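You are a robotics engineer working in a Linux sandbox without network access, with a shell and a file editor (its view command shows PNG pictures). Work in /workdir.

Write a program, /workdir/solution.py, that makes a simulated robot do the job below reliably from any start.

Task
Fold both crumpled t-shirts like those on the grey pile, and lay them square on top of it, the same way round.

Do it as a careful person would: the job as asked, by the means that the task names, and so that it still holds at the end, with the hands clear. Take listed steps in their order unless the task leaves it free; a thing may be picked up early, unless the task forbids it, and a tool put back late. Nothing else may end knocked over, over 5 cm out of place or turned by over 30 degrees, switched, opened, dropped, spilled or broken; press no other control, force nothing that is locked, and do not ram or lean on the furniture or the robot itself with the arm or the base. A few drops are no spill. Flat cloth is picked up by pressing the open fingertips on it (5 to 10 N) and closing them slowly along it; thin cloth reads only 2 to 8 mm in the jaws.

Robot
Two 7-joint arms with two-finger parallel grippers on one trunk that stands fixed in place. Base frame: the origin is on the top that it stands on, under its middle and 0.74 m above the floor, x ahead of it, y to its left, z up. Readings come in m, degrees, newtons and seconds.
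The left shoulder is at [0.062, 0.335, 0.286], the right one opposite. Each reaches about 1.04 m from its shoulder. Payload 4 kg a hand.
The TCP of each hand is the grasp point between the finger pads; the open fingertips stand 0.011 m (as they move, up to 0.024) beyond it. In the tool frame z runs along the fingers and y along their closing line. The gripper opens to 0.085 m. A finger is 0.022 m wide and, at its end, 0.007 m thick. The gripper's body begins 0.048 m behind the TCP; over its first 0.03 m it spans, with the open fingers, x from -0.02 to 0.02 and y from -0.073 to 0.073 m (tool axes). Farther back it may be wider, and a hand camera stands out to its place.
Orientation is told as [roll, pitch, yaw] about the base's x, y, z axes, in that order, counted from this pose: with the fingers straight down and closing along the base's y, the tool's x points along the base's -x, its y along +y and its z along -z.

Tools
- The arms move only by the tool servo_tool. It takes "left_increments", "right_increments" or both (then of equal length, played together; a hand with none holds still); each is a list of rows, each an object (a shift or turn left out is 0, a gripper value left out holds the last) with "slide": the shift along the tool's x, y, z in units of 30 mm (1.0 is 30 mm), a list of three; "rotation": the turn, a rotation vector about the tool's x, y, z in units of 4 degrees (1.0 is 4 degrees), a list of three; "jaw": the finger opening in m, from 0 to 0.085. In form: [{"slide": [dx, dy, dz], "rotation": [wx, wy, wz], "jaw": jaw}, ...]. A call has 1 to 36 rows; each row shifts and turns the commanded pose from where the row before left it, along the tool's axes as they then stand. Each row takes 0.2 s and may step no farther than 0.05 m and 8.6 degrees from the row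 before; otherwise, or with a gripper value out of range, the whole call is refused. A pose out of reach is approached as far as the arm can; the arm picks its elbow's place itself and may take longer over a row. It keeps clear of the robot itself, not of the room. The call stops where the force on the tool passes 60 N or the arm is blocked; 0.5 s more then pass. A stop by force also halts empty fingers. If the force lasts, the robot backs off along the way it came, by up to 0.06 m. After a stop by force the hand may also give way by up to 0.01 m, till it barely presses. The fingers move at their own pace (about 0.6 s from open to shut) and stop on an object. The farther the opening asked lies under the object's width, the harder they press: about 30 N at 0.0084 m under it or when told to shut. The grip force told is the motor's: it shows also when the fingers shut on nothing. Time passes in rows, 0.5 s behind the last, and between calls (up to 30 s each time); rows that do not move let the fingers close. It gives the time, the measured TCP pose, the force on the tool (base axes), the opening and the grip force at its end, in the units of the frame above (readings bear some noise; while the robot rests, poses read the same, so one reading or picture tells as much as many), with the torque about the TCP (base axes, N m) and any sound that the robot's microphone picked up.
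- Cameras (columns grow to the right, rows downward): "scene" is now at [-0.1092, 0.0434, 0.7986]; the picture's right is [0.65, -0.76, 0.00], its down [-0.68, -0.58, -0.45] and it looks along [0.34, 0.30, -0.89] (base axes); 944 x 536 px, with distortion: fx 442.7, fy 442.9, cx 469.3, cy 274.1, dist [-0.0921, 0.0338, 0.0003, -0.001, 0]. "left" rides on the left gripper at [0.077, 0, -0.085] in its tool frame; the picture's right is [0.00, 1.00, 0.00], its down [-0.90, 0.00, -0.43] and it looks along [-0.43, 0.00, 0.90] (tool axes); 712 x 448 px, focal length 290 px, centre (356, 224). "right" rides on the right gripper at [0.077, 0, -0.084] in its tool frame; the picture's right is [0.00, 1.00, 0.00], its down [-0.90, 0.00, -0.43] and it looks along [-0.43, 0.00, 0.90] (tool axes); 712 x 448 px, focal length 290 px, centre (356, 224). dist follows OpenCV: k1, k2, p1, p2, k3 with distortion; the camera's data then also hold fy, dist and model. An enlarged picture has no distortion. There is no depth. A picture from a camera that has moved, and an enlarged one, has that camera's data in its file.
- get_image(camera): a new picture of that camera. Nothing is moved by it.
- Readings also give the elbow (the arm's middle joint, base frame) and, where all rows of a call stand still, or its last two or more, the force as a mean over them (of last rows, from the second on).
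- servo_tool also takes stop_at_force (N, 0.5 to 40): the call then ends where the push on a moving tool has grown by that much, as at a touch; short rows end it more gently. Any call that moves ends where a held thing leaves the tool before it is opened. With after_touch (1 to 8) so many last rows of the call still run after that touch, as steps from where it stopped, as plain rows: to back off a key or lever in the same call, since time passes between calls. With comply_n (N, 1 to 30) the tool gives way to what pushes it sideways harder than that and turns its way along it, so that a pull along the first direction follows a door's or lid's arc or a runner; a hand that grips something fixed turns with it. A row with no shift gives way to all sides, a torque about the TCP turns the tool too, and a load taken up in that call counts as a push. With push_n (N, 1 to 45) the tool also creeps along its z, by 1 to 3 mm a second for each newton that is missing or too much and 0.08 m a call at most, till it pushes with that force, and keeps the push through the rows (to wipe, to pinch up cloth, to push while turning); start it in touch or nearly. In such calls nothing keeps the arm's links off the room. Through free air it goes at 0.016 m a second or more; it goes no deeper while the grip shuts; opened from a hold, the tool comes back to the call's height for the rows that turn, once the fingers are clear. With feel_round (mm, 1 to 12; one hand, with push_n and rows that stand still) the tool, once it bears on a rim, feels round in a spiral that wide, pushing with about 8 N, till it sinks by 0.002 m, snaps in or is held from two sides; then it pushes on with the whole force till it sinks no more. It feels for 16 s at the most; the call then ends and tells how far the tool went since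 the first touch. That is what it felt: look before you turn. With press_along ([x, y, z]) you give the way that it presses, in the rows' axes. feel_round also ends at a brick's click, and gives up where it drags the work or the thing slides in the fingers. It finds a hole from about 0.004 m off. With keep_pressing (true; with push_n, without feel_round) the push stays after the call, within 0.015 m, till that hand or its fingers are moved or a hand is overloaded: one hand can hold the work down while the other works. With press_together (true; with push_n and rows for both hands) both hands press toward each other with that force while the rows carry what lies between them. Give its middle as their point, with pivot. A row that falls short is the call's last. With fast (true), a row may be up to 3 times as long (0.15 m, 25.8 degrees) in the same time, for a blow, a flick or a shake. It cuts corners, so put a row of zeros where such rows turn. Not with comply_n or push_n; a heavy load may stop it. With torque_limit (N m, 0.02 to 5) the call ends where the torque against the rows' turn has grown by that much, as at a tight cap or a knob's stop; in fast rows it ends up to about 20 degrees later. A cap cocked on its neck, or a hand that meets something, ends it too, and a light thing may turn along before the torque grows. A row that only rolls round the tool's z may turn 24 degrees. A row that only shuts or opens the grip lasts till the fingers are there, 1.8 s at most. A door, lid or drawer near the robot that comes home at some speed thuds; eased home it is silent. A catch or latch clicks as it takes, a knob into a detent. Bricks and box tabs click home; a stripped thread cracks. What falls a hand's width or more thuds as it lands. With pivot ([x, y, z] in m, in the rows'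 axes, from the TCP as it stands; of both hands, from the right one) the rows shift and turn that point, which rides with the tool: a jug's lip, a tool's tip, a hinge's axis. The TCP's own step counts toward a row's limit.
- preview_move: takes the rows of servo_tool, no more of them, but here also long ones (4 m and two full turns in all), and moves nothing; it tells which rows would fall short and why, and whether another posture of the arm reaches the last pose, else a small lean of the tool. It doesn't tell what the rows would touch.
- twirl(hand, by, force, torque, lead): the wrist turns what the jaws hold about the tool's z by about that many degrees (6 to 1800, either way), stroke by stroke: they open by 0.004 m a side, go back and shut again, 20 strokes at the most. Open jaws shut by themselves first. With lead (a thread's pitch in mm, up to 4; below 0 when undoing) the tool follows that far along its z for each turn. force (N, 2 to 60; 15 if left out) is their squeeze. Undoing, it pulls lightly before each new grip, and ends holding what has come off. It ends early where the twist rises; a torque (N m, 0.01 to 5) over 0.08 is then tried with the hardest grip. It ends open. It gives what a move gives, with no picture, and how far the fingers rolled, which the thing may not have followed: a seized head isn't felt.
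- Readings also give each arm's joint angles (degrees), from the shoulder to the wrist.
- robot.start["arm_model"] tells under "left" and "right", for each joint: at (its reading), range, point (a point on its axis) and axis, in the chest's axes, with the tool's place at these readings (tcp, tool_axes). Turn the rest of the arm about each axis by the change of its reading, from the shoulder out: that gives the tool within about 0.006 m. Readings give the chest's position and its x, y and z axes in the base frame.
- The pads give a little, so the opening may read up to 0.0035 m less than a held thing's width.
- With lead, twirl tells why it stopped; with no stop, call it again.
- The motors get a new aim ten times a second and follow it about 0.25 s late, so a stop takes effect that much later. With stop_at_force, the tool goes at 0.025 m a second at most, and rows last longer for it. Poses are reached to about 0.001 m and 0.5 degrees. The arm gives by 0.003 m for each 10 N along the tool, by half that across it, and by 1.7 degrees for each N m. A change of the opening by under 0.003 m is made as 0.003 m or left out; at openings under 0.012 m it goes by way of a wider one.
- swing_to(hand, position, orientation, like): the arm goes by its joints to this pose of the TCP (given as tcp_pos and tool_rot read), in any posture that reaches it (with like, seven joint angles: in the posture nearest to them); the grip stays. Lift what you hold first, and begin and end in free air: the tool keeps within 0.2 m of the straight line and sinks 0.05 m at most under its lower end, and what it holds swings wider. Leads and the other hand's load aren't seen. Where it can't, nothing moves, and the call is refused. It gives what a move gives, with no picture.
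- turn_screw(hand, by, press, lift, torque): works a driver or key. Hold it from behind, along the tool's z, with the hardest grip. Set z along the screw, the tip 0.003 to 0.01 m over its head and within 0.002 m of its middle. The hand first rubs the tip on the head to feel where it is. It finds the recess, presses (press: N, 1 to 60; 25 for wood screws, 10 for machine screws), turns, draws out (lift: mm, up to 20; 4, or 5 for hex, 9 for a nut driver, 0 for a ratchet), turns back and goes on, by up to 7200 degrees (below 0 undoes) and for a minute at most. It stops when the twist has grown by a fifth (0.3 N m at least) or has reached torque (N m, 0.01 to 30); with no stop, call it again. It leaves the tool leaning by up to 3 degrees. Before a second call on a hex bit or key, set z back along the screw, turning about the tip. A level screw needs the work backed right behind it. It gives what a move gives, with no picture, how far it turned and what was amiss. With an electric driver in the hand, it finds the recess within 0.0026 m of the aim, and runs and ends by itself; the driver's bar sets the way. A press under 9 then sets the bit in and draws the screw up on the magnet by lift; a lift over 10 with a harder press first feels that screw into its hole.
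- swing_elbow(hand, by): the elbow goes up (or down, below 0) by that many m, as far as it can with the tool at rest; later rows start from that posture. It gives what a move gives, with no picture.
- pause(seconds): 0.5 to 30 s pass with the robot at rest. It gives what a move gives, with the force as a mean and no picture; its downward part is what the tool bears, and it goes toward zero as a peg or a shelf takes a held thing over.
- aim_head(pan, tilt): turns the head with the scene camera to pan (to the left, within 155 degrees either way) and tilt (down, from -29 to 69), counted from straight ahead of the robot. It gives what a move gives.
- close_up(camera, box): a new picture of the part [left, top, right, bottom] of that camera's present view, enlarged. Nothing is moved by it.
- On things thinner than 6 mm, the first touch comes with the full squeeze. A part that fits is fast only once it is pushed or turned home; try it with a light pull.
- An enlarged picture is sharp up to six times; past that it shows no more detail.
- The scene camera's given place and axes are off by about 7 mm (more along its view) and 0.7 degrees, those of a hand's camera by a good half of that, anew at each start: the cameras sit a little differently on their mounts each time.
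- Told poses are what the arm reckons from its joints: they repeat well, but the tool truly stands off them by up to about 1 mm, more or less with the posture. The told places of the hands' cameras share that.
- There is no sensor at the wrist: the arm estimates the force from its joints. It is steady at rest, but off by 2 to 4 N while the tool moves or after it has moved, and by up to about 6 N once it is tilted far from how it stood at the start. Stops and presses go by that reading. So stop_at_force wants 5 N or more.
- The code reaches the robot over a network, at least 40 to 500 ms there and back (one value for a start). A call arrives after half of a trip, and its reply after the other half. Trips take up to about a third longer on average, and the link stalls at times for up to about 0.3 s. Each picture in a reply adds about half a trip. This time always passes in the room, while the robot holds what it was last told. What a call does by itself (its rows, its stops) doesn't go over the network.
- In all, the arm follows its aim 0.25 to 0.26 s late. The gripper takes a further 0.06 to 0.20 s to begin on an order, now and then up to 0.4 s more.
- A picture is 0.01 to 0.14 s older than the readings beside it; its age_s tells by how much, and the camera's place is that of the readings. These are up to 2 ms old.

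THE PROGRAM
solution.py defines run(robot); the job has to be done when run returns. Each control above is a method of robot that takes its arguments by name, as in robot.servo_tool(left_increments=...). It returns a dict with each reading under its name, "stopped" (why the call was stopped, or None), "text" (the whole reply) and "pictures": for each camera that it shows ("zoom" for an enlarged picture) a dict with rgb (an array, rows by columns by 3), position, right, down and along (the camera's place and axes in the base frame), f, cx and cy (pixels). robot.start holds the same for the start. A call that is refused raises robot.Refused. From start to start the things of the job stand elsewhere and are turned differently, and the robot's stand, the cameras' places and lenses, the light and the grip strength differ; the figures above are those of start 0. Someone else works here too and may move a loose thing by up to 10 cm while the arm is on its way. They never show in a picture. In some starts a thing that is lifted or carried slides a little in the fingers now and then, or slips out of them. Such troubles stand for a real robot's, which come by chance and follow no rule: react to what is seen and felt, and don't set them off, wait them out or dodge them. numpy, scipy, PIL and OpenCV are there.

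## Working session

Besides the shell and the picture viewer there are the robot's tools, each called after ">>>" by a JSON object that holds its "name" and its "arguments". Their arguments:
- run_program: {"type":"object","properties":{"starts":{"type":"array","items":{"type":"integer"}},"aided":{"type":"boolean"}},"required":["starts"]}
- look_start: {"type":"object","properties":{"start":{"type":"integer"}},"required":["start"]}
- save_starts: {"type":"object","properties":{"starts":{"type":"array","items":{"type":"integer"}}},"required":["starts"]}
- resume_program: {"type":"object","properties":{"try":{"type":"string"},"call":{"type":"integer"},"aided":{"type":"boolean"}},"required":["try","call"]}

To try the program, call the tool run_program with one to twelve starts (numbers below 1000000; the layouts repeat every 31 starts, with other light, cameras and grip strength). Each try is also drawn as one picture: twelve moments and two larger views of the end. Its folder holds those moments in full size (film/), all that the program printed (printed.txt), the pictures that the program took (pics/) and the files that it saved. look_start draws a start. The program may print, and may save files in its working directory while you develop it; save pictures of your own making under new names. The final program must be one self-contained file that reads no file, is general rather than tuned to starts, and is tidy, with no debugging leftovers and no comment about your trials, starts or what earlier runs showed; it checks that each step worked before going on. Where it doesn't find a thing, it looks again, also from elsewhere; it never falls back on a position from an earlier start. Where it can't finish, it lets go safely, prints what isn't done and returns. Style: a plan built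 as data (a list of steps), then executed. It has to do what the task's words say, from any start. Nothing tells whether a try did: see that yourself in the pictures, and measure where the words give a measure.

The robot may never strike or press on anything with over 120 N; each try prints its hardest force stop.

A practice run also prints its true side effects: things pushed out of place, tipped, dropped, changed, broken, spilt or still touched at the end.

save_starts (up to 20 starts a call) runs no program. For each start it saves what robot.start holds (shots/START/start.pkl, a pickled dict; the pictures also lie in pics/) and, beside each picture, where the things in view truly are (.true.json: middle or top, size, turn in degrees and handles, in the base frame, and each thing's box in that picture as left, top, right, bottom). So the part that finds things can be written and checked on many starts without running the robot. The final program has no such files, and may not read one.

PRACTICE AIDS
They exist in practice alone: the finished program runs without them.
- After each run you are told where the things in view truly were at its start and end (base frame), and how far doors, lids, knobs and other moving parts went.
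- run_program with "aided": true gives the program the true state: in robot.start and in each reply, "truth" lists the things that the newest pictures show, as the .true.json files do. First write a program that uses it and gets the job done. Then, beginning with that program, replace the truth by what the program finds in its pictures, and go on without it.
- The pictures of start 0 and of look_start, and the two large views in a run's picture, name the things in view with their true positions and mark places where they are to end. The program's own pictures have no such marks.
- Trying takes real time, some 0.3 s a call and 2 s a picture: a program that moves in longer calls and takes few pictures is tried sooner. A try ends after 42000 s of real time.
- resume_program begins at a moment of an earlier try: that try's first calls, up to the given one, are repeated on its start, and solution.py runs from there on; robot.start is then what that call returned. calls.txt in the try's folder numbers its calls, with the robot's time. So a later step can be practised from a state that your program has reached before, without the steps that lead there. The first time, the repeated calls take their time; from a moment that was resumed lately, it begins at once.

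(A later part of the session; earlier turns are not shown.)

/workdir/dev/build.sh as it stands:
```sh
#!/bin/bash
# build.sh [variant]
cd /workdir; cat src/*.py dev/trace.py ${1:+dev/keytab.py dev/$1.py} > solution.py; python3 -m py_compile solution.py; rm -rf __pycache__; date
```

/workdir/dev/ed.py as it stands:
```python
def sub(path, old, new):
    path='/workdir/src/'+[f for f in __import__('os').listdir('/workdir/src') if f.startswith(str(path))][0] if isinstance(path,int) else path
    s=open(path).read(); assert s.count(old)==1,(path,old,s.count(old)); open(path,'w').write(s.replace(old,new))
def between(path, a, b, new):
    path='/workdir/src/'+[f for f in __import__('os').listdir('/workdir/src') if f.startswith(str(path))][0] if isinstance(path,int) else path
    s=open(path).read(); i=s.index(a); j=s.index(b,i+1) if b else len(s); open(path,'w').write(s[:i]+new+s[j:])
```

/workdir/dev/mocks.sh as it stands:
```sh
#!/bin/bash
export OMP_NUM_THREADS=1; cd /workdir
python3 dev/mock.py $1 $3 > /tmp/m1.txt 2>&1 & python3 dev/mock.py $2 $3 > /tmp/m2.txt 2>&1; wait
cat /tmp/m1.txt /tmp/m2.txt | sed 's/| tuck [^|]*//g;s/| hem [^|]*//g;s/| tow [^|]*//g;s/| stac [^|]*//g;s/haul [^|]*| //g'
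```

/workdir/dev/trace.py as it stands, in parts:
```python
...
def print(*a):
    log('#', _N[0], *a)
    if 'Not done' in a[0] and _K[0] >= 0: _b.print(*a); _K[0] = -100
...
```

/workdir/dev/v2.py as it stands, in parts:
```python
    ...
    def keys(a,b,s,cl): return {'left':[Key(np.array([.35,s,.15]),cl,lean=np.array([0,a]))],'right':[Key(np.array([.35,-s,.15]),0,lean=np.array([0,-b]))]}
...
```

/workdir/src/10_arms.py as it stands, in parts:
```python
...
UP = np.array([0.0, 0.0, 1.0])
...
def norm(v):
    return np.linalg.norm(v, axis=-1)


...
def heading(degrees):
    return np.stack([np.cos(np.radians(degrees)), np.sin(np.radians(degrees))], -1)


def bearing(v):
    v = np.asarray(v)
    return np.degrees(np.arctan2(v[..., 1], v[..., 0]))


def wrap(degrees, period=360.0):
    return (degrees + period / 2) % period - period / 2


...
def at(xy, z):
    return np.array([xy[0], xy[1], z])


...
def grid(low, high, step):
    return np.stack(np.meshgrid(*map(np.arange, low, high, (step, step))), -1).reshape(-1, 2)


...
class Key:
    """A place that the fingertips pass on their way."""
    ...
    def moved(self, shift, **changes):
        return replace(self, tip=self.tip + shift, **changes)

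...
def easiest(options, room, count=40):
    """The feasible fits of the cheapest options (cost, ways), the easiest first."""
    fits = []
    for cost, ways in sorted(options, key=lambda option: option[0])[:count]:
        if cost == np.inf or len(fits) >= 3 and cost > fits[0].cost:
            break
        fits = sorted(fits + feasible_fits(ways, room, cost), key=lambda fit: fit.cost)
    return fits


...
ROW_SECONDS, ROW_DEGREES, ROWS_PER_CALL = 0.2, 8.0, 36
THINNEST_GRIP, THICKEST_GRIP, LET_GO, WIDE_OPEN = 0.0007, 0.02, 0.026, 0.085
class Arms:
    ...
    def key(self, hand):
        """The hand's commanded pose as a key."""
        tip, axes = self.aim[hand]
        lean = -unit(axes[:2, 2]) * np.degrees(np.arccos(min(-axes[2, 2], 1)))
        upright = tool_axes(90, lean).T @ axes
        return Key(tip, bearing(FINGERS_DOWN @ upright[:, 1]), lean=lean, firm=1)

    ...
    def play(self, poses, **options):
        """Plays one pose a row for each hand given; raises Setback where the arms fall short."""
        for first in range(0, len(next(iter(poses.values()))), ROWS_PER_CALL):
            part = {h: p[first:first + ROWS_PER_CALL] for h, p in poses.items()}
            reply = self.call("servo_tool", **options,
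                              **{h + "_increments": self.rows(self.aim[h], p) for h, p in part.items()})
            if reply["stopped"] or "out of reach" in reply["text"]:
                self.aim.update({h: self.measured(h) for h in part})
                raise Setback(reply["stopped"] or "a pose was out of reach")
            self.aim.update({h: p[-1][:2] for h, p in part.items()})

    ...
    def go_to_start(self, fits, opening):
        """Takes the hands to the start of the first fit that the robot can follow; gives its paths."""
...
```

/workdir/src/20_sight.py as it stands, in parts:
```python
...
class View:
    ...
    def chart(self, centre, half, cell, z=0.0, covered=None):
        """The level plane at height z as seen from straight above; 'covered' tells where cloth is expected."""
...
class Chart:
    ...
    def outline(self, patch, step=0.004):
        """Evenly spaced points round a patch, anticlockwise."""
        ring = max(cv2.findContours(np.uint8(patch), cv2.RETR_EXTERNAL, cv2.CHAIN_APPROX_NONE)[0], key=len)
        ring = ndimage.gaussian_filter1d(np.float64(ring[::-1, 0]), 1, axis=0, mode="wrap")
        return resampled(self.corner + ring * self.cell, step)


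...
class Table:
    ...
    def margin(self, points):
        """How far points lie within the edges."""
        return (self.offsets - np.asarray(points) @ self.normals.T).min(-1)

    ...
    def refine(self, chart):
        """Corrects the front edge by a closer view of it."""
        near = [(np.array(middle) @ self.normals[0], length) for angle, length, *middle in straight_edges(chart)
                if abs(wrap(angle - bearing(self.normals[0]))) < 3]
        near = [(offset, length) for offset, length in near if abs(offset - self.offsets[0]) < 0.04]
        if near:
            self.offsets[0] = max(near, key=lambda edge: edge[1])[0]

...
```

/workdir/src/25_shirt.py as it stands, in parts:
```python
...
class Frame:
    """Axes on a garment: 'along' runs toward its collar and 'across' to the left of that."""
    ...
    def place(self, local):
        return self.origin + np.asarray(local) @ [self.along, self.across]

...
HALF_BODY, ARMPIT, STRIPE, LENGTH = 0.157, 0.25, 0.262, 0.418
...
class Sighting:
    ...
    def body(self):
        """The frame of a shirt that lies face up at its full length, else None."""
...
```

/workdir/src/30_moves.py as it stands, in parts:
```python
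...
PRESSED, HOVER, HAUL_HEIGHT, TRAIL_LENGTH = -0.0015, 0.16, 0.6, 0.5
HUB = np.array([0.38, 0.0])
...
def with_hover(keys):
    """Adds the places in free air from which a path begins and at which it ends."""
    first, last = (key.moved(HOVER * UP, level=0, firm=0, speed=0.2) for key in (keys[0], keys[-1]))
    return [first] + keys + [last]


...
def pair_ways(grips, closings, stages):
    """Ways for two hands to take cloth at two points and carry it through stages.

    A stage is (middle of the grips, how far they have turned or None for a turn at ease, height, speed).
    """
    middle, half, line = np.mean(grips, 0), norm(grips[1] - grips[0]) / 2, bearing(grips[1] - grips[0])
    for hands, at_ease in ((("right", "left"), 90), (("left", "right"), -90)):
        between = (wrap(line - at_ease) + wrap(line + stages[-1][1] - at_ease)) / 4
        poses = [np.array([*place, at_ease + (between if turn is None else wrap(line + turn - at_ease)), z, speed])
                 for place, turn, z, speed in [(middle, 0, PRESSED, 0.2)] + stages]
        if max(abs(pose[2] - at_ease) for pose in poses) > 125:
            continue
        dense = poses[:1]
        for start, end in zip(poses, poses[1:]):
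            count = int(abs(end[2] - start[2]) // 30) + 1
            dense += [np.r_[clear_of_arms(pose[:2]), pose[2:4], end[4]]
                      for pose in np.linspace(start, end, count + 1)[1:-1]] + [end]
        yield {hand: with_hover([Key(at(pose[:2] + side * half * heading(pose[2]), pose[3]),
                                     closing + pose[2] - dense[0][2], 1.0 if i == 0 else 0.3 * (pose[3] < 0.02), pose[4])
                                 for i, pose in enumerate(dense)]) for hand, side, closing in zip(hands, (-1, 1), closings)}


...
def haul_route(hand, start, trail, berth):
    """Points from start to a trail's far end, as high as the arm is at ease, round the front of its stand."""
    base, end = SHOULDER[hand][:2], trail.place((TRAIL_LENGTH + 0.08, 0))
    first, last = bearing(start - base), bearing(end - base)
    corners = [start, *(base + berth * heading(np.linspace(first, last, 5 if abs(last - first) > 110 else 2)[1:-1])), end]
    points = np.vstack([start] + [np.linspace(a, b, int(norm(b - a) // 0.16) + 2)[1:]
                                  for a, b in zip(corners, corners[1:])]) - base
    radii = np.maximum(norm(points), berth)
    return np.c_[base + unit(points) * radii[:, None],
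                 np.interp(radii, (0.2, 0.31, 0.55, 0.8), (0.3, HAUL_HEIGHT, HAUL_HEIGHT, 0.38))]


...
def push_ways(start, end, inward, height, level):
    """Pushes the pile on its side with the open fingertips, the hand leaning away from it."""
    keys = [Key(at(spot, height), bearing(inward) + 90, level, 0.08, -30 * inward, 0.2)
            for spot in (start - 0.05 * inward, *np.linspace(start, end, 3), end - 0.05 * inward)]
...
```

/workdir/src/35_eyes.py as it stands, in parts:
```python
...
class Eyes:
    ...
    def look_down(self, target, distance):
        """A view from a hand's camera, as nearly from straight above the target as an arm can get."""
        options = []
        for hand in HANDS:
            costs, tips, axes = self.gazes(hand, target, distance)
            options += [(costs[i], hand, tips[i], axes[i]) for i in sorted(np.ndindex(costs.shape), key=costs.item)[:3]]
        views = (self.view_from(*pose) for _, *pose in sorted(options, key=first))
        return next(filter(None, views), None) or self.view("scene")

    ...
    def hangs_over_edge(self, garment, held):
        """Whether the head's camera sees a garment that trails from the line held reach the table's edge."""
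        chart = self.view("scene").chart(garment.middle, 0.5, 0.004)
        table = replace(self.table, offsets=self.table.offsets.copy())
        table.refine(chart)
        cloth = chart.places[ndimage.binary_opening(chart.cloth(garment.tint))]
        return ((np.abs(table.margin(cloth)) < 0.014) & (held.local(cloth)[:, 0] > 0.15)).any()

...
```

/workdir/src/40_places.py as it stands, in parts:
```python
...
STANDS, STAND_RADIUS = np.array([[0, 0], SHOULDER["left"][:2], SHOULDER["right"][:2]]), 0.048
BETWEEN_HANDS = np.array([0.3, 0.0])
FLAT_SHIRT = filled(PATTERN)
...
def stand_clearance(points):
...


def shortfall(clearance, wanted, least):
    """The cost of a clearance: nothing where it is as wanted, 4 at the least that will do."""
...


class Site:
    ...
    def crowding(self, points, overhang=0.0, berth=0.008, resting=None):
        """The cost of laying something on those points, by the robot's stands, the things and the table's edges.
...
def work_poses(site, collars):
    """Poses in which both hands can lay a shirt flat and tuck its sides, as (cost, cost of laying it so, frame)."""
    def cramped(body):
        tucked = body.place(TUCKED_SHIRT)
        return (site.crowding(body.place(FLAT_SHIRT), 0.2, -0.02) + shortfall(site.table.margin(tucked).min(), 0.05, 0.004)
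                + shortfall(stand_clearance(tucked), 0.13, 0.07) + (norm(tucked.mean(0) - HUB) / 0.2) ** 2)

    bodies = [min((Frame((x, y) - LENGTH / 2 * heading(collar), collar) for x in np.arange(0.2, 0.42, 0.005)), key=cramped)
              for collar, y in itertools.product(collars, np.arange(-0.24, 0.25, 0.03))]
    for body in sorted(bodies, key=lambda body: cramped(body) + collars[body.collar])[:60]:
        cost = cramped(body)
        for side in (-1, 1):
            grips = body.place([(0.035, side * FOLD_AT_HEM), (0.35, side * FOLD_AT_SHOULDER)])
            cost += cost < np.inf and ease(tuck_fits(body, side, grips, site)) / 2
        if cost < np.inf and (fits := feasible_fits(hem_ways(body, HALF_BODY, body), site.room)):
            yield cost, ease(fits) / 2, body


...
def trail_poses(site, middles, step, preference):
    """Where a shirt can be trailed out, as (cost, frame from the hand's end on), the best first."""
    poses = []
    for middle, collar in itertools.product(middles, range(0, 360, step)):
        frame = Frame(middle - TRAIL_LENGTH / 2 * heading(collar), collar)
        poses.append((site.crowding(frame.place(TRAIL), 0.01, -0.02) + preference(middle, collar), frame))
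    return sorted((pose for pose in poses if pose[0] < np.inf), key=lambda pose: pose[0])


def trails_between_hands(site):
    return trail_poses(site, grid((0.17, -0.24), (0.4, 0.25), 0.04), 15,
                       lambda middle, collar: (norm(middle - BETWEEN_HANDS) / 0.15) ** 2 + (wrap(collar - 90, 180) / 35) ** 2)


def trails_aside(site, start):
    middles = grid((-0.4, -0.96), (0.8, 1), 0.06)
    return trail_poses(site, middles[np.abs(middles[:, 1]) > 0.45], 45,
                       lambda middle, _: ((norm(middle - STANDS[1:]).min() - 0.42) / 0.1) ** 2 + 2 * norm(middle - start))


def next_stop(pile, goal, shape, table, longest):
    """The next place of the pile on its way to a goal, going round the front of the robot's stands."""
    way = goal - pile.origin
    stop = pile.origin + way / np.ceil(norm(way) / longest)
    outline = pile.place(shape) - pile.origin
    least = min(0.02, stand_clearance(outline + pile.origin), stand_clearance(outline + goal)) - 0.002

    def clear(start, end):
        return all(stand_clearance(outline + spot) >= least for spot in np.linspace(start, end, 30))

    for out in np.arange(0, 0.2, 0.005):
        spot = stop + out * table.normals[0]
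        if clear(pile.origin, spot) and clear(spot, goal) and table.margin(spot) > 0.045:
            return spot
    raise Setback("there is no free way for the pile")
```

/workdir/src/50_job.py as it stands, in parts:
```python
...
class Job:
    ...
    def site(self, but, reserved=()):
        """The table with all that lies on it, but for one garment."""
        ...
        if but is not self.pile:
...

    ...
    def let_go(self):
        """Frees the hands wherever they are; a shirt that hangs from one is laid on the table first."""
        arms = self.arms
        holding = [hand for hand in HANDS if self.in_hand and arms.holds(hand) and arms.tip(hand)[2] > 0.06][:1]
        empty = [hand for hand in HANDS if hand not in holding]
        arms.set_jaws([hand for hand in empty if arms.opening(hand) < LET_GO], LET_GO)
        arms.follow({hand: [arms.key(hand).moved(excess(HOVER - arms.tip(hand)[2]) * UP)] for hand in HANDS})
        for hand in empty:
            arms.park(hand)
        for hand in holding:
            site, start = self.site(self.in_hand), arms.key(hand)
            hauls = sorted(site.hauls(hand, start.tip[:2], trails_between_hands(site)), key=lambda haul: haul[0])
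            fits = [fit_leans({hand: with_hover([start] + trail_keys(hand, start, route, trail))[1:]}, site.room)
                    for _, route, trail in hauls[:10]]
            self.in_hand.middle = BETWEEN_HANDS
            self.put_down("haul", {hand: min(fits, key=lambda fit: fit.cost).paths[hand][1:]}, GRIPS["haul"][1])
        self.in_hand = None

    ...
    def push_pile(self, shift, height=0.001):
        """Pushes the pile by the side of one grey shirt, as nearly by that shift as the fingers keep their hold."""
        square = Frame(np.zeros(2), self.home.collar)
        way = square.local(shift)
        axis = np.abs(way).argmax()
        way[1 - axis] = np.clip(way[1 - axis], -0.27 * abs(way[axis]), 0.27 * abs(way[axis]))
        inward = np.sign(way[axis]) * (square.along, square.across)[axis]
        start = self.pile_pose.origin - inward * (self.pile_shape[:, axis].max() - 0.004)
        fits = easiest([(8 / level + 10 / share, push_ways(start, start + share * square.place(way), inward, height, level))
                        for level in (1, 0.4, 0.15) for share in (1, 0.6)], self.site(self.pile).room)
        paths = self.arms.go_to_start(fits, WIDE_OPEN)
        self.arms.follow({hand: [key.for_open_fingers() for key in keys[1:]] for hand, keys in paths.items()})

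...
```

View /workdir/dev/a.png

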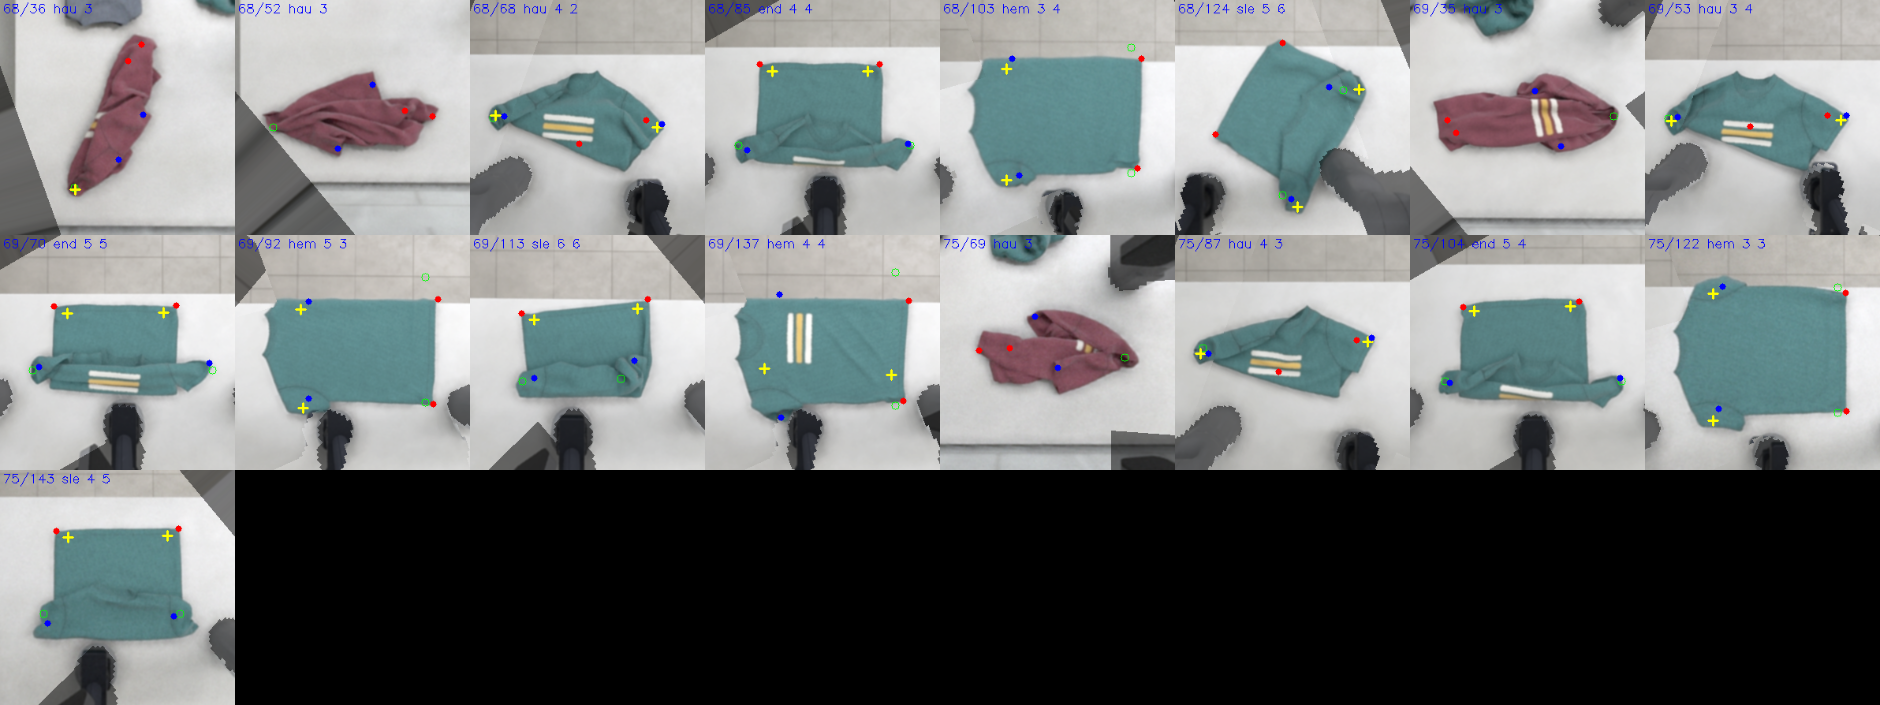

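```bash
cd /workdir && export OMP_NUM_THREADS=1; awk '/^# 3[0-9] r/,/^\[47\]/' runs/039_start75/log.txt | cut -c1-170; ls runs/039_start68/pics | grep scene.png | tail -3; python3 - <<'EOF'
import cv2,glob,numpy as np
f=sorted(glob.glob('runs/039_start68/pics/*scene.png'))[-2:]
cv2.imwrite('dev/a.png',np.hstack([cv2.resize(cv2.imread(x),None,fx=.7,fy=.7) for x in f]))
EOF
```

```text
# 33 r143 haul [('l', 10.1, 0.7), ('l', 12.0, 0.7)]
[34] swing_t r3/147 t159.6  l0: [0.5   0.331 0.3  ] F[0 0 2] w0.0851 q[ 0 18  1 82  0 80  1]
[35] servo_t r1/148 t160.8  l1: [0.5  0.33 0.3 ] F[-1  0  1] w0.0353 q[ 0 18  1 82  0 80  1]
[36] swing_t r5/152 t168.9  l0: [0.165 0.01  0.159] F[0 0 2] w0.0353 q[ 68  14  -4 116   1  50 146]
[37] preview r1/153 tNone 
#    !! left hand would fall short row 9, 10, 11 (row 9: joint 1 at its end (1 is at the shoulder); short by 0.167 m and 39.0 degrees; another posture of the arm reaches 
[38] swing_t r4/157 t177.1  l0: [0.5   0.331 0.3  ] F[-1  0  0] w0.0353 q[ 1 18  2 82 -1 80  1]
[39] swing_t r4/162 t185.2  l0: [0.165 0.01  0.158] F[1 0 0] w0.0353 q[ 68  14  -4 116   1  50 146]
[40] preview r1/163 tNone 
#    !! left hand would fall short row 9, 10, 11 (row 9: joint 1 at its end (1 is at the shoulder); short by 0.153 m and 43.0 degrees; another posture of the arm reaches 
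[41] swing_t r5/168 t193.4  l0: [0.5  0.33 0.3 ] F[-1  1  0] w0.0353 q[ 1 18  2 82 -1 80  1]
[42] swing_t r4/172 t201.5  l0: [0.165 0.01  0.159] F[0 0 2] w0.0353 q[ 68  14  -4 116   1  50 146]
[43] preview r1/173 tNone 
#    !! left hand would fall short row 9, 10, 11 (row 9: joint 1 at its end (1 is at the shoulder); short by 0.179 m and 51.0 degrees; another posture of the arm reaches 
[44] swing_t r5/178 t209.7  l0: [0.5   0.331 0.3  ] F[-1  0  1] w0.0353 q[ 0 18  0 82  0 80  0]
[45] swing_t r5/182 t217.8  l0: [0.165 0.01  0.159] F[0 0 0] w0.0353 q[ 67  14  -6 116   2  50 145]
[46] preview r1/183 tNone 
#    !! left hand would fall short row 9, 10, 11 (row 9: joint 1 at its end (1 is at the shoulder); short by 0.131 m and 31.0 degrees; another posture of the arm reaches 
# 46 Setback in 'make room for the first shirt': the arms find no way to make the move
[47] servo_t r1/184 t218.7  l1: [0.165 0.01  0.16 ] F[0 0 0] w0.0353 q[ 67  14  -6 116   1  50 145] r1: [ 0.5  -0.33  0.3 ] F[-1  1 -1] w0.0851 q[ 1 18  2 82 -1 80  1]
010_scene.png
120_scene.png
165_scene.png
```

View /workdir/dev/a.png

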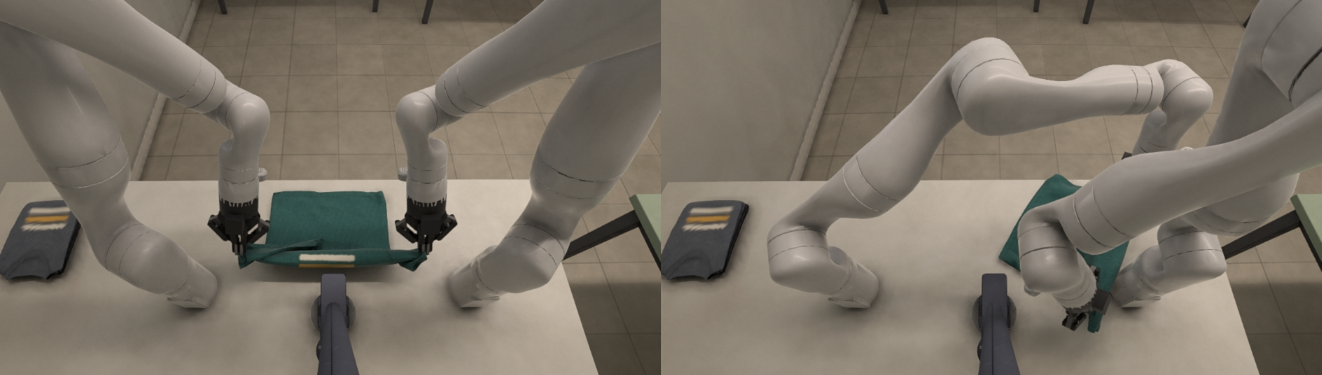

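```bash
cd /workdir && export OMP_NUM_THREADS=1 && python3 - <<'EOF'
exec(open('dev/ed.py').read())
sub(35,'''        table.refine(chart)
        cloth = chart''','''        table.refine(chart)
        chart.seen[:] = True  # cloth that shows close beside the arms counts too
        cloth = chart''')
sub(10,'''        for first in range(0, len(next(iter(poses.values()))), ROWS_PER_CALL):
            part = {h: p[first:first + ROWS_PER_CALL] for h, p in poses.items()}''','''        for row in range(0, len(next(iter(poses.values()))), ROWS_PER_CALL):
            part = {h: p[row:row + ROWS_PER_CALL] for h, p in poses.items()}''')
sub(10,'sorted(options, key=lambda option: option[0])','sorted(options, key=first)')
sub(30,'''    first, last = (key.moved(HOVER * UP, level=0, firm=0, speed=0.2) for key in (keys[0], keys[-1]))
    return [first] + keys + [last]''','''    before, after = (key.moved(HOVER * UP, level=0, firm=0, speed=0.2) for key in (keys[0], keys[-1]))
    return [before] + keys + [after]''')
sub(30,'''    first, last = bearing(start - base), bearing(end - base)
    corners = [start, *(base + berth * heading(np.linspace(first, last, 5 if abs(last - first) > 110 else 2)[1:-1])), end]
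''','''    arc = np.linspace(bearing(start - base), bearing(end - base), 5)
    corners = [start, *(base + berth * heading(arc[1:-1])), end] if np.ptp(arc) > 110 else [start, end]
''')
sub(30,'''        yield {hand: with_hover([Key(at(pose[:2] + side * half * heading(pose[2]), pose[3]),
                                     closing + pose[2] - dense[0][2], 1.0 if i == 0 else 0.3 * (pose[3] < 0.02), pose[4])
                                 for i, pose in enumerate(dense)]) for hand, side, closing in zip(hands, (-1, 1), closings)}
''','''        yield {hand: with_hover([Key(at((x, y) + side * half * heading(turn), z), closing + turn - dense[0][2],
                                     1.0 if i == 0 else 0.3 * (z < 0.02), speed)
                                 for i, (x, y, turn, z, speed) in enumerate(dense)])
               for hand, side, closing in zip(hands, (-1, 1), closings)}
''')
sub(40,'if pose[0] < np.inf), key=lambda pose: pose[0])','if pose[0] < np.inf), key=first)')
sub(50,'key=lambda haul: haul[0])','key=first)')
EOF
awk 'length>120{print FILENAME": "$0}' src/*.py; python3 -m pyflakes <(cat src/*.py) 2>&1 | head; cat src/*.py | python3 -c "
import sys,re,ast,collections
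s=sys.stdin.read(); t=ast.parse(s); names={n.name for n in ast.walk(t) if isinstance(n,(ast.FunctionDef,ast.ClassDef))}|{n.id for n in ast.walk(t) if isinstance(n,ast.Name)}|{n.attr for n in ast.walk(t) if isinstance(n,ast.Attribute) and isinstance(n.ctx,ast.Store)}
print([n for n in names if len(re.findall(r'\b'+n+r'\b',s))<2])"
```

```text
src/35_eyes.py:             view = self.look_down(at((sighting.middle + 2 * sighting.outline[sighting.hidden].mean(0)) / 3, 0), distance)
src/40_places.py:         return (site.crowding(body.place(FLAT_SHIRT), 0.2, -0.02) + shortfall(site.table.margin(tucked).min(), 0.05, 0.004)
src/40_places.py:     bodies = [min((Frame((x, y) - LENGTH / 2 * heading(collar), collar) for x in np.arange(0.2, 0.42, 0.005)), key=cramped)
src/40_places.py:                        lambda middle, collar: (norm(middle - BETWEEN_HANDS) / 0.15) ** 2 + (wrap(collar - 90, 180) / 35) ** 2)
src/40_places.py:                        lambda middle, _: ((norm(middle - STANDS[1:]).min() - 0.42) / 0.1) ** 2 + 2 * norm(middle - start))
src/50_job.py:         fits = easiest([(8 / level + 10 / share, push_ways(start, start + share * square.place(way), inward, height, level))
python3.13: No module named pyflakes
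['Exception', 'IndexError', 'iter', 'filter', 'run', 'isinstance', 'staticmethod', 'tuple', 'ValueError', 'callable', 'super']
```

```bash
cd /workdir && export OMP_NUM_THREADS=1 && python3 - <<'EOF'
exec(open('dev/ed.py').read())
sub(35,'''            view = self.look_down(at((sighting.middle + 2 * sighting.outline[sighting.hidden].mean(0)) / 3, 0), distance)
''','''            toward = (sighting.middle + 2 * sighting.outline[sighting.hidden].mean(0)) / 3
            view = self.look_down(at(toward, 0), distance)
''')
between(40,'        return (site.crowding(body.place(FLAT_SHIRT), 0.2','    for body in sorted(bodies','''        return (site.crowding(body.place(FLAT_SHIRT), 0.2, -0.02) + (norm(tucked.mean(0) - HUB) / 0.2) ** 2
                + shortfall(site.table.margin(tucked).min(), 0.05, 0.004)
                + shortfall(stand_clearance(tucked), 0.13, 0.07))

    xs = np.arange(0.2, 0.42, 0.005)
    bodies = [min((Frame((x, y) - LENGTH / 2 * heading(collar), collar) for x in xs), key=cramped)
              for collar, y in itertools.product(collars, np.arange(-0.24, 0.25, 0.03))]
''')
between(40,'def trails_between_hands','def next_stop','''def trails_between_hands(site):
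    def preference(middle, collar):
        return (norm(middle - BETWEEN_HANDS) / 0.15) ** 2 + (wrap(collar - 90, 180) / 35) ** 2

    return trail_poses(site, grid((0.17, -0.24), (0.4, 0.25), 0.04), 15, preference)


def trails_aside(site, start):
    def preference(middle, _):
        return ((norm(middle - STANDS[1:]).min() - 0.42) / 0.1) ** 2 + 2 * norm(middle - start)

    middles = grid((-0.4, -0.96), (0.8, 1), 0.06)
    return trail_poses(site, middles[np.abs(middles[:, 1]) > 0.45], 45, preference)


''')
between(50,'        fits = easiest([(8 / level','        paths = self.arms.go_to_start(fits, WIDE_OPEN)','''        options = [(8 / level + 10 / share, push_ways(start, start + share * square.place(way), inward, height, level))
                   for level in (1, 0.4, 0.15) for share in (1, 0.6)]
''')
sub(50,'self.arms.go_to_start(fits, WIDE_OPEN)','self.arms.go_to_start(easiest(options, self.site(self.pile).room), WIDE_OPEN)')
EOF
sed -i 's/_LIMIT = \[[0-9]*\]/_LIMIT = [13000]/' dev/trace.py; dev/mocks.sh 7,2 3, 1; dev/build.sh
```

```text
7 51s 279 ends 12/0.5 g-0 r0.16 | ends 12/0.5 g0 r0.16 | slee 15/0.5 g15 r0.14 | pus r27/0.6 tilt2 | pus l51/1.0 tilt15 | pus l28/0.7 tilt1 END
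2 92s 233 ends 2/0.2 g0 r0.31 | ends 2/0.1 g-0 r0.31 | slee 4/0.5 g0 r0.34 END
3 147s 273 ends 2/0.1 g-30 r0.31 | slee 8/0.4 g-120 r0.34 | pus l18/0.0 tilt0 END
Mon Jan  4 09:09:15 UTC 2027
```

>>> {"name": "run_program", "arguments": {"starts": [33,34,35,42,49,53,57,60,99,131,41,92], "aided": true}}

```text
start 33: the program ran to its end; ended at 912 s after 323 calls; force stops 0; side effects: none; picture: runs/040_start33/film.png
truly, at the start (base frame, m): red t-shirt middle [0.297, -0.478, 0.026], its own corners (two of the hem, then the upper outer ends) [[0.281, -0.468, 0.001], [0.303, -0.531, 0.001], [0.317, -0.571, 0.005], [0.247, -0.393, 0.001]], the middle of its top edge [0.275, -0.591, 0.001], 24% lying open; teal t-shirt middle [0.326, 0.177, 0.026], its own corners (two of the hem, then the upper outer ends) [[0.334, 0.16, 0.001], [0.35, 0.225, 0.001], [0.36, 0.266, 0.005], [0.322, 0.079, 0.001]], the middle of its top edge [0.406, 0.26, 0.001], 24% lying open
truly, at the end (base frame, m): red t-shirt middle [0.34, 0.482, 0.079], its own corners (two of the hem, then the upper outer ends) [[0.259, 0.458, 0.06], [0.261, 0.545, 0.066], [0.289, 0.472, 0.081], [0.29, 0.506, 0.081]], the middle of its top edge [0.228, 0.477, 0.064], 26% lying open; teal t-shirt middle [0.347, 0.483, 0.054], its own corners (two of the hem, then the upper outer ends) [[0.298, 0.431, 0.056], [0.271, 0.523, 0.047], [0.274, 0.481, 0.043], [0.287, 0.46, 0.048]], the middle of its top edge [0.235, 0.479, 0.05], 29% lying open; folded grey t-shirt middle [0.336, 0.474, 0.031], turned 92.0 degrees; folded grey t-shirt middle [0.336, 0.482, 0.01], turned 89.0 degrees

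start 34: the program ran to its end; ended at 1752 s after 617 calls; force stops 0; side effects: none; picture: runs/040_start34/film.png
truly, at the start (base frame, m): red t-shirt middle [0.263, 0.067, 0.026], its own corners (two of the hem, then the upper outer ends) [[0.258, 0.085, 0.001], [0.23, 0.024, 0.001], [0.213, -0.014, 0.005], [0.286, 0.163, 0.001]], the middle of its top edge [0.169, 0.001, 0.001], 24% lying open; teal t-shirt middle [0.72, 0.417, 0.026], its own corners (two of the hem, then the upper outer ends) [[0.719, 0.399, 0.001], [0.764, 0.448, 0.001], [0.792, 0.48, 0.005], [0.67, 0.332, 0.001]], the middle of its top edge [0.83, 0.453, 0.001], 24% lying open
truly, at the end (base frame, m): red t-shirt middle [0.921, 0.656, 0.08], its own corners (two of the hem, then the upper outer ends) [[0.84, 0.674, 0.062], [0.905, 0.749, 0.061], [0.887, 0.694, 0.068], [0.893, 0.71, 0.085]], the middle of its top edge [0.849, 0.728, 0.048], 27% lying open; teal t-shirt middle [0.938, 0.655, 0.055], its own corners (two of the hem, then the upper outer ends) [[0.864, 0.678, 0.048], [0.938, 0.714, 0.057], [0.879, 0.699, 0.052], [0.911, 0.704, 0.048]], the middle of its top edge [0.862, 0.718, 0.06], 27% lying open

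start 35: the program ran to its end; ended at 1943 s after 668 calls; force stops 0; side effects: none; picture: runs/040_start35/film.png
truly, at the start (base frame, m): red t-shirt middle [0.24, 0.069, 0.026], its own corners (two of the hem, then the upper outer ends) [[0.237, 0.087, 0.001], [0.204, 0.029, 0.001], [0.184, -0.008, 0.005], [0.271, 0.163, 0.001]], the middle of its top edge [0.14, 0.011, 0.001], 24% lying open; teal t-shirt middle [0.697, 0.493, 0.026], its own corners (two of the hem, then the upper outer ends) [[0.699, 0.474, 0.001], [0.735, 0.531, 0.001], [0.757, 0.566, 0.005], [0.661, 0.401, 0.001]], the middle of its top edge [0.799, 0.545, 0.001], 24% lying open
truly, at the end (base frame, m): red t-shirt middle [0.924, 0.657, 0.077], its own corners (two of the hem, then the upper outer ends) [[0.826, 0.684, 0.065], [0.914, 0.754, 0.073], [0.874, 0.712, 0.068], [0.924, 0.715, 0.078]], the middle of its top edge [0.846, 0.721, 0.049], 27% lying open; teal t-shirt middle [0.926, 0.654, 0.052], its own corners (two of the hem, then the upper outer ends) [[0.835, 0.684, 0.058], [0.915, 0.748, 0.047], [0.909, 0.722, 0.051], [0.902, 0.696, 0.058]], the middle of its top edge [0.841, 0.728, 0.044], 30% lying open

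start 42: the program ran to its end; ended at 1978 s after 644 calls; force stops 0; side effects: tee pile was pushed out of place; red tee is still touched; picture: runs/040_start42/film.png
truly, at the start (base frame, m): red t-shirt middle [0.286, -0.028, 0.026], its own corners (two of the hem, then the upper outer ends) [[0.283, -0.009, 0.001], [0.249, -0.067, 0.001], [0.228, -0.103, 0.005], [0.317, 0.066, 0.001]], the middle of its top edge [0.185, -0.084, 0.001], 24% lying open; teal t-shirt middle [0.744, 0.447, 0.026], its own corners (two of the hem, then the upper outer ends) [[0.748, 0.429, 0.001], [0.778, 0.489, 0.001], [0.797, 0.527, 0.005], [0.718, 0.352, 0.001]], the middle of its top edge [0.841, 0.51, 0.001], 24% lying open
truly, at the end (base frame, m): red t-shirt middle [0.243, -0.021, 0.016], its own corners (two of the hem, then the upper outer ends) [[0.331, 0.119, 0.004], [0.387, 0.124, 0.006], [0.196, -0.1, 0.02], [0.154, -0.083, 0.007]], the middle of its top edge [0.209, -0.048, 0.041], 39% lying open; teal t-shirt middle [0.676, 0.319, 0.054], its own corners (two of the hem, then the upper outer ends) [[0.599, 0.336, 0.046], [0.672, 0.422, 0.046], [0.627, 0.356, 0.043], [0.613, 0.337, 0.048]], the middle of its top edge [0.597, 0.4, 0.043], 29% lying open
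crash

start 49: the program ran to its end; ended at 955 s after 331 calls; force stops 0; side effects: none; picture: runs/040_start49/film.png
truly, at the start (base frame, m): red t-shirt middle [0.31, -0.684, 0.026], its own corners (two of the hem, then the upper outer ends) [[0.291, -0.684, 0.001], [0.344, -0.725, 0.001], [0.378, -0.75, 0.005], [0.22, -0.641, 0.001]], the middle of its top edge [0.353, -0.79, 0.001], 24% lying open; teal t-shirt middle [0.338, -0.014, 0.026], its own corners (two of the hem, then the upper outer ends) [[0.349, -0.03, 0.001], [0.355, 0.037, 0.001], [0.358, 0.079, 0.005], [0.349, -0.113, 0.001]], the middle of its top edge [0.406, 0.079, 0.001], 24% lying open
truly, at the end (base frame, m): red t-shirt middle [0.338, 0.279, 0.08], its own corners (two of the hem, then the upper outer ends) [[0.256, 0.208, 0.066], [0.256, 0.315, 0.077], [0.286, 0.291, 0.077], [0.291, 0.286, 0.083]], the middle of its top edge [0.243, 0.279, 0.054], 28% lying open; teal t-shirt middle [0.343, 0.276, 0.054], its own corners (two of the hem, then the upper outer ends) [[0.271, 0.217, 0.056], [0.272, 0.307, 0.044], [0.298, 0.272, 0.047], [0.314, 0.3, 0.056]], the middle of its top edge [0.23, 0.272, 0.045], 28% lying open; folded grey t-shirt middle [0.333, 0.275, 0.031], turned 91.0 degrees; folded grey t-shirt middle [0.333, 0.283, 0.01], turned 89.0 degrees

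start 53: the program ran to its end; ended at 2112 s after 728 calls; force stops 0; side effects: tee pile was pushed out of place; picture: runs/040_start53/film.png
truly, at the start (base frame, m): red t-shirt middle [0.185, -0.066, 0.026], its own corners (two of the hem, then the upper outer ends) [[0.169, -0.057, 0.001], [0.194, -0.119, 0.001], [0.21, -0.158, 0.005], [0.131, 0.017, 0.001]], the middle of its top edge [0.169, -0.18, 0.001], 24% lying open; teal t-shirt middle [0.251, 0.553, 0.026], its own corners (two of the hem, then the upper outer ends) [[0.265, 0.541, 0.001], [0.253, 0.607, 0.001], [0.246, 0.648, 0.005], [0.287, 0.461, 0.001]], the middle of its top edge [0.291, 0.661, 0.001], 24% lying open; folded grey t-shirt middle [0.178, 0.875, 0.031], turned 91.0 degrees; folded grey t-shirt middle [0.179, 0.883, 0.01], turned 89.0 degrees
truly, at the end (base frame, m): red t-shirt middle [0.238, 0.032, 0.009], its own corners (two of the hem, then the upper outer ends) [[0.214, -0.186, 0.002], [0.266, -0.188, 0.002], [0.292, 0.132, 0.002], [0.21, 0.123, 0.001]], the middle of its top edge [0.263, 0.222, 0.002], 49% lying open; teal t-shirt middle [0.248, 0.555, 0.057], its own corners (two of the hem, then the upper outer ends) [[0.168, 0.507, 0.051], [0.166, 0.627, 0.045], [0.188, 0.546, 0.056], [0.21, 0.572, 0.052]], the middle of its top edge [0.139, 0.55, 0.046], 29% lying open; folded grey t-shirt middle [0.24, 0.546, 0.031], turned 91.0 degrees
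crash

start 57: the program ran to its end; ended at 2161 s after 787 calls; force stops 0; side effects: tee pile was pushed out of place; red tee is still touched; picture: runs/040_start57/film.png
truly, at the start (base frame, m): red t-shirt middle [0.172, -0.012, 0.026], its own corners (two of the hem, then the upper outer ends) [[0.158, 0.001, 0.001], [0.168, -0.066, 0.001], [0.175, -0.107, 0.005], [0.137, 0.081, 0.001]], the middle of its top edge [0.13, -0.119, 0.001], 24% lying open; teal t-shirt middle [0.638, 0.375, 0.026], its own corners (two of the hem, then the upper outer ends) [[0.637, 0.356, 0.001], [0.682, 0.406, 0.001], [0.709, 0.438, 0.005], [0.589, 0.289, 0.001]], the middle of its top edge [0.748, 0.411, 0.001], 24% lying open
truly, at the end (base frame, m): red t-shirt middle [0.597, 0.401, 0.102], its own corners (two of the hem, then the upper outer ends) [[0.562, 0.384, 0.046], [0.613, 0.443, 0.057], [0.588, 0.416, 0.049], [0.596, 0.409, 0.075]], the middle of its top edge [0.556, 0.436, 0.004], 17% lying open; teal t-shirt middle [0.647, 0.344, 0.056], its own corners (two of the hem, then the upper outer ends) [[0.565, 0.355, 0.06], [0.644, 0.453, 0.047], [0.609, 0.368, 0.063], [0.598, 0.359, 0.053]], the middle of its top edge [0.558, 0.406, 0.046], 27% lying open; folded grey t-shirt middle [0.639, 0.352, 0.031], turned 46.0 degrees; folded grey t-shirt middle [0.645, 0.358, 0.01], turned 44.0 degrees
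crash

start 60: the program ran to its end; ended at 1361 s after 483 calls; force stops 0; side effects: none; picture: runs/040_start60/film.png
truly, at the start (base frame, m): red t-shirt middle [0.098, -0.134, 0.026], its own corners (two of the hem, then the upper outer ends) [[0.094, -0.116, 0.001], [0.064, -0.176, 0.001], [0.046, -0.214, 0.005], [0.123, -0.039, 0.001]], the middle of its top edge [0.002, -0.198, 0.001], 24% lying open; teal t-shirt middle [0.59, 0.272, 0.026], its own corners (two of the hem, then the upper outer ends) [[0.587, 0.253, 0.001], [0.636, 0.299, 0.001], [0.666, 0.328, 0.005], [0.532, 0.191, 0.001]], the middle of its top edge [0.702, 0.298, 0.001], 23% lying open
truly, at the end (base frame, m): red t-shirt middle [0.791, 0.52, 0.079], its own corners (two of the hem, then the upper outer ends) [[0.712, 0.554, 0.062], [0.795, 0.615, 0.068], [0.789, 0.62, 0.071], [0.769, 0.575, 0.079]], the middle of its top edge [0.704, 0.592, 0.057], 28% lying open; teal t-shirt middle [0.791, 0.514, 0.054], its own corners (two of the hem, then the upper outer ends) [[0.71, 0.518, 0.051], [0.789, 0.606, 0.046], [0.748, 0.553, 0.042], [0.748, 0.57, 0.05]], the middle of its top edge [0.712, 0.605, 0.049], 30% lying open; folded grey t-shirt middle [0.78, 0.52, 0.031], turned 45.0 degrees

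start 99: the program ran to its end; ended at 1365 s after 459 calls; force stops 0; side effects: tee pile was pushed out of place; picture: runs/040_start99/film.png
truly, at the start (base frame, m): red t-shirt middle [0.176, -0.066, 0.026], its own corners (two of the hem, then the upper outer ends) [[0.157, -0.065, 0.001], [0.205, -0.111, 0.001], [0.236, -0.14, 0.005], [0.092, -0.013, 0.001]], the middle of its top edge [0.207, -0.177, 0.001], 24% lying open; teal t-shirt middle [0.208, 0.45, 0.026], its own corners (two of the hem, then the upper outer ends) [[0.218, 0.434, 0.001], [0.226, 0.5, 0.001], [0.23, 0.542, 0.005], [0.217, 0.351, 0.001]], the middle of its top edge [0.277, 0.542, 0.001], 24% lying open
truly, at the end (base frame, m): red t-shirt middle [0.165, -0.008, 0.01], its own corners (two of the hem, then the upper outer ends) [[0.185, -0.026, 0.033], [0.131, 0.207, 0.014], [0.343, 0.114, 0.006], [0.128, -0.244, 0.012]], the middle of its top edge [0.251, -0.118, 0.002], 57% lying open; teal t-shirt middle [0.252, 0.559, 0.057], its own corners (two of the hem, then the upper outer ends) [[0.17, 0.502, 0.046], [0.216, 0.62, 0.059], [0.182, 0.538, 0.051], [0.229, 0.556, 0.052]], the middle of its top edge [0.138, 0.546, 0.043], 29% lying open; folded grey t-shirt middle [0.245, 0.548, 0.031], turned 92.0 degrees; folded grey t-shirt middle [0.245, 0.556, 0.01], turned 89.0 degrees
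crash

start 131: the program ran to its end; ended at 1709 s after 629 calls; force stops 0; side effects: teal tee is still touched; picture: runs/040_start131/film.png
truly, at the start (base frame, m): red t-shirt middle [0.172, -0.002, 0.026], its own corners (two of the hem, then the upper outer ends) [[0.153, 0.001, 0.001], [0.198, -0.048, 0.001], [0.227, -0.079, 0.005], [0.092, 0.057, 0.001]], the middle of its top edge [0.196, -0.114, 0.001], 24% lying open; teal t-shirt middle [0.091, 0.634, 0.026], its own corners (two of the hem, then the upper outer ends) [[0.109, 0.627, 0.001], [0.075, 0.685, 0.001], [0.053, 0.721, 0.005], [0.157, 0.56, 0.001]], the middle of its top edge [0.091, 0.749, 0.001], 24% lying open
truly, at the end (base frame, m): red t-shirt middle [-0.218, 0.554, 0.014], its own corners (two of the hem, then the upper outer ends) [[-0.233, 0.747, 0.011], [-0.288, 0.74, 0.014], [-0.277, 0.461, 0.001], [-0.201, 0.502, 0.001]], the middle of its top edge [-0.206, 0.373, 0.004], 41% lying open; teal t-shirt middle [0.183, -0.218, 0.366], its own corners (two of the hem, then the upper outer ends) [[0.15, -0.224, 0.464], [0.211, -0.214, 0.587], [0.154, -0.206, 0.254], [0.121, -0.195, 0.192]], the middle of its top edge [0.249, -0.235, 0.189], 12% lying open
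crash

start 41: the program ran to its end; ended at 1939 s after 640 calls; force stops 0; side effects: tee pile was pushed out of place; red tee is still touched; picture: runs/040_start41/film.png
truly, at the start (base frame, m): red t-shirt middle [0.206, -0.048, 0.026], its own corners (two of the hem, then the upper outer ends) [[0.192, -0.036, 0.001], [0.203, -0.102, 0.001], [0.211, -0.143, 0.005], [0.17, 0.044, 0.001]], the middle of its top edge [0.165, -0.156, 0.001], 24% lying open; teal t-shirt middle [0.241, 0.507, 0.026], its own corners (two of the hem, then the upper outer ends) [[0.256, 0.496, 0.001], [0.241, 0.561, 0.001], [0.231, 0.602, 0.005], [0.282, 0.417, 0.001]], the middle of its top edge [0.275, 0.617, 0.001], 24% lying open
truly, at the end (base frame, m): red t-shirt middle [0.172, -0.012, 0.015], its own corners (two of the hem, then the upper outer ends) [[0.353, 0.106, 0.015], [0.285, -0.156, 0.014], [0.166, -0.199, 0.013], [0.129, 0.216, 0.011]], the middle of its top edge [0.16, -0.037, 0.017], 49% lying open; teal t-shirt middle [0.259, 0.559, 0.056], its own corners (two of the hem, then the upper outer ends) [[0.193, 0.527, 0.049], [0.175, 0.632, 0.046], [0.199, 0.542, 0.055], [0.216, 0.557, 0.047]], the middle of its top edge [0.144, 0.556, 0.043], 29% lying open
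crash

start 92: the program ran to its end; ended at 1009 s after 326 calls; force stops 0; side effects: none; picture: runs/040_start92/film.png
truly, at the start (base frame, m): red t-shirt middle [0.216, -0.677, 0.026], its own corners (two of the hem, then the upper outer ends) [[0.197, -0.678, 0.001], [0.251, -0.718, 0.001], [0.285, -0.743, 0.005], [0.127, -0.634, 0.001]], the middle of its top edge [0.261, -0.783, 0.001], 24% lying open; teal t-shirt middle [0.285, -0.055, 0.026], its own corners (two of the hem, then the upper outer ends) [[0.297, -0.07, 0.001], [0.297, -0.003, 0.001], [0.296, 0.039, 0.005], [0.305, -0.152, 0.001]], the middle of its top edge [0.343, 0.044, 0.001], 24% lying open
truly, at the end (base frame, m): red t-shirt middle [0.287, 0.229, 0.08], its own corners (two of the hem, then the upper outer ends) [[0.228, 0.179, 0.058], [0.218, 0.296, 0.064], [0.235, 0.231, 0.074], [0.215, 0.206, 0.069]], the middle of its top edge [0.181, 0.24, 0.047], 29% lying open; teal t-shirt middle [0.299, 0.225, 0.054], its own corners (two of the hem, then the upper outer ends) [[0.243, 0.165, 0.046], [0.238, 0.26, 0.051], [0.261, 0.212, 0.05], [0.241, 0.224, 0.057]], the middle of its top edge [0.187, 0.22, 0.048], 29% lying open; folded grey t-shirt middle [0.281, 0.225, 0.031], turned 91.0 degrees; folded grey t-shirt middle [0.282, 0.233, 0.01], turned 89.0 degrees
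```

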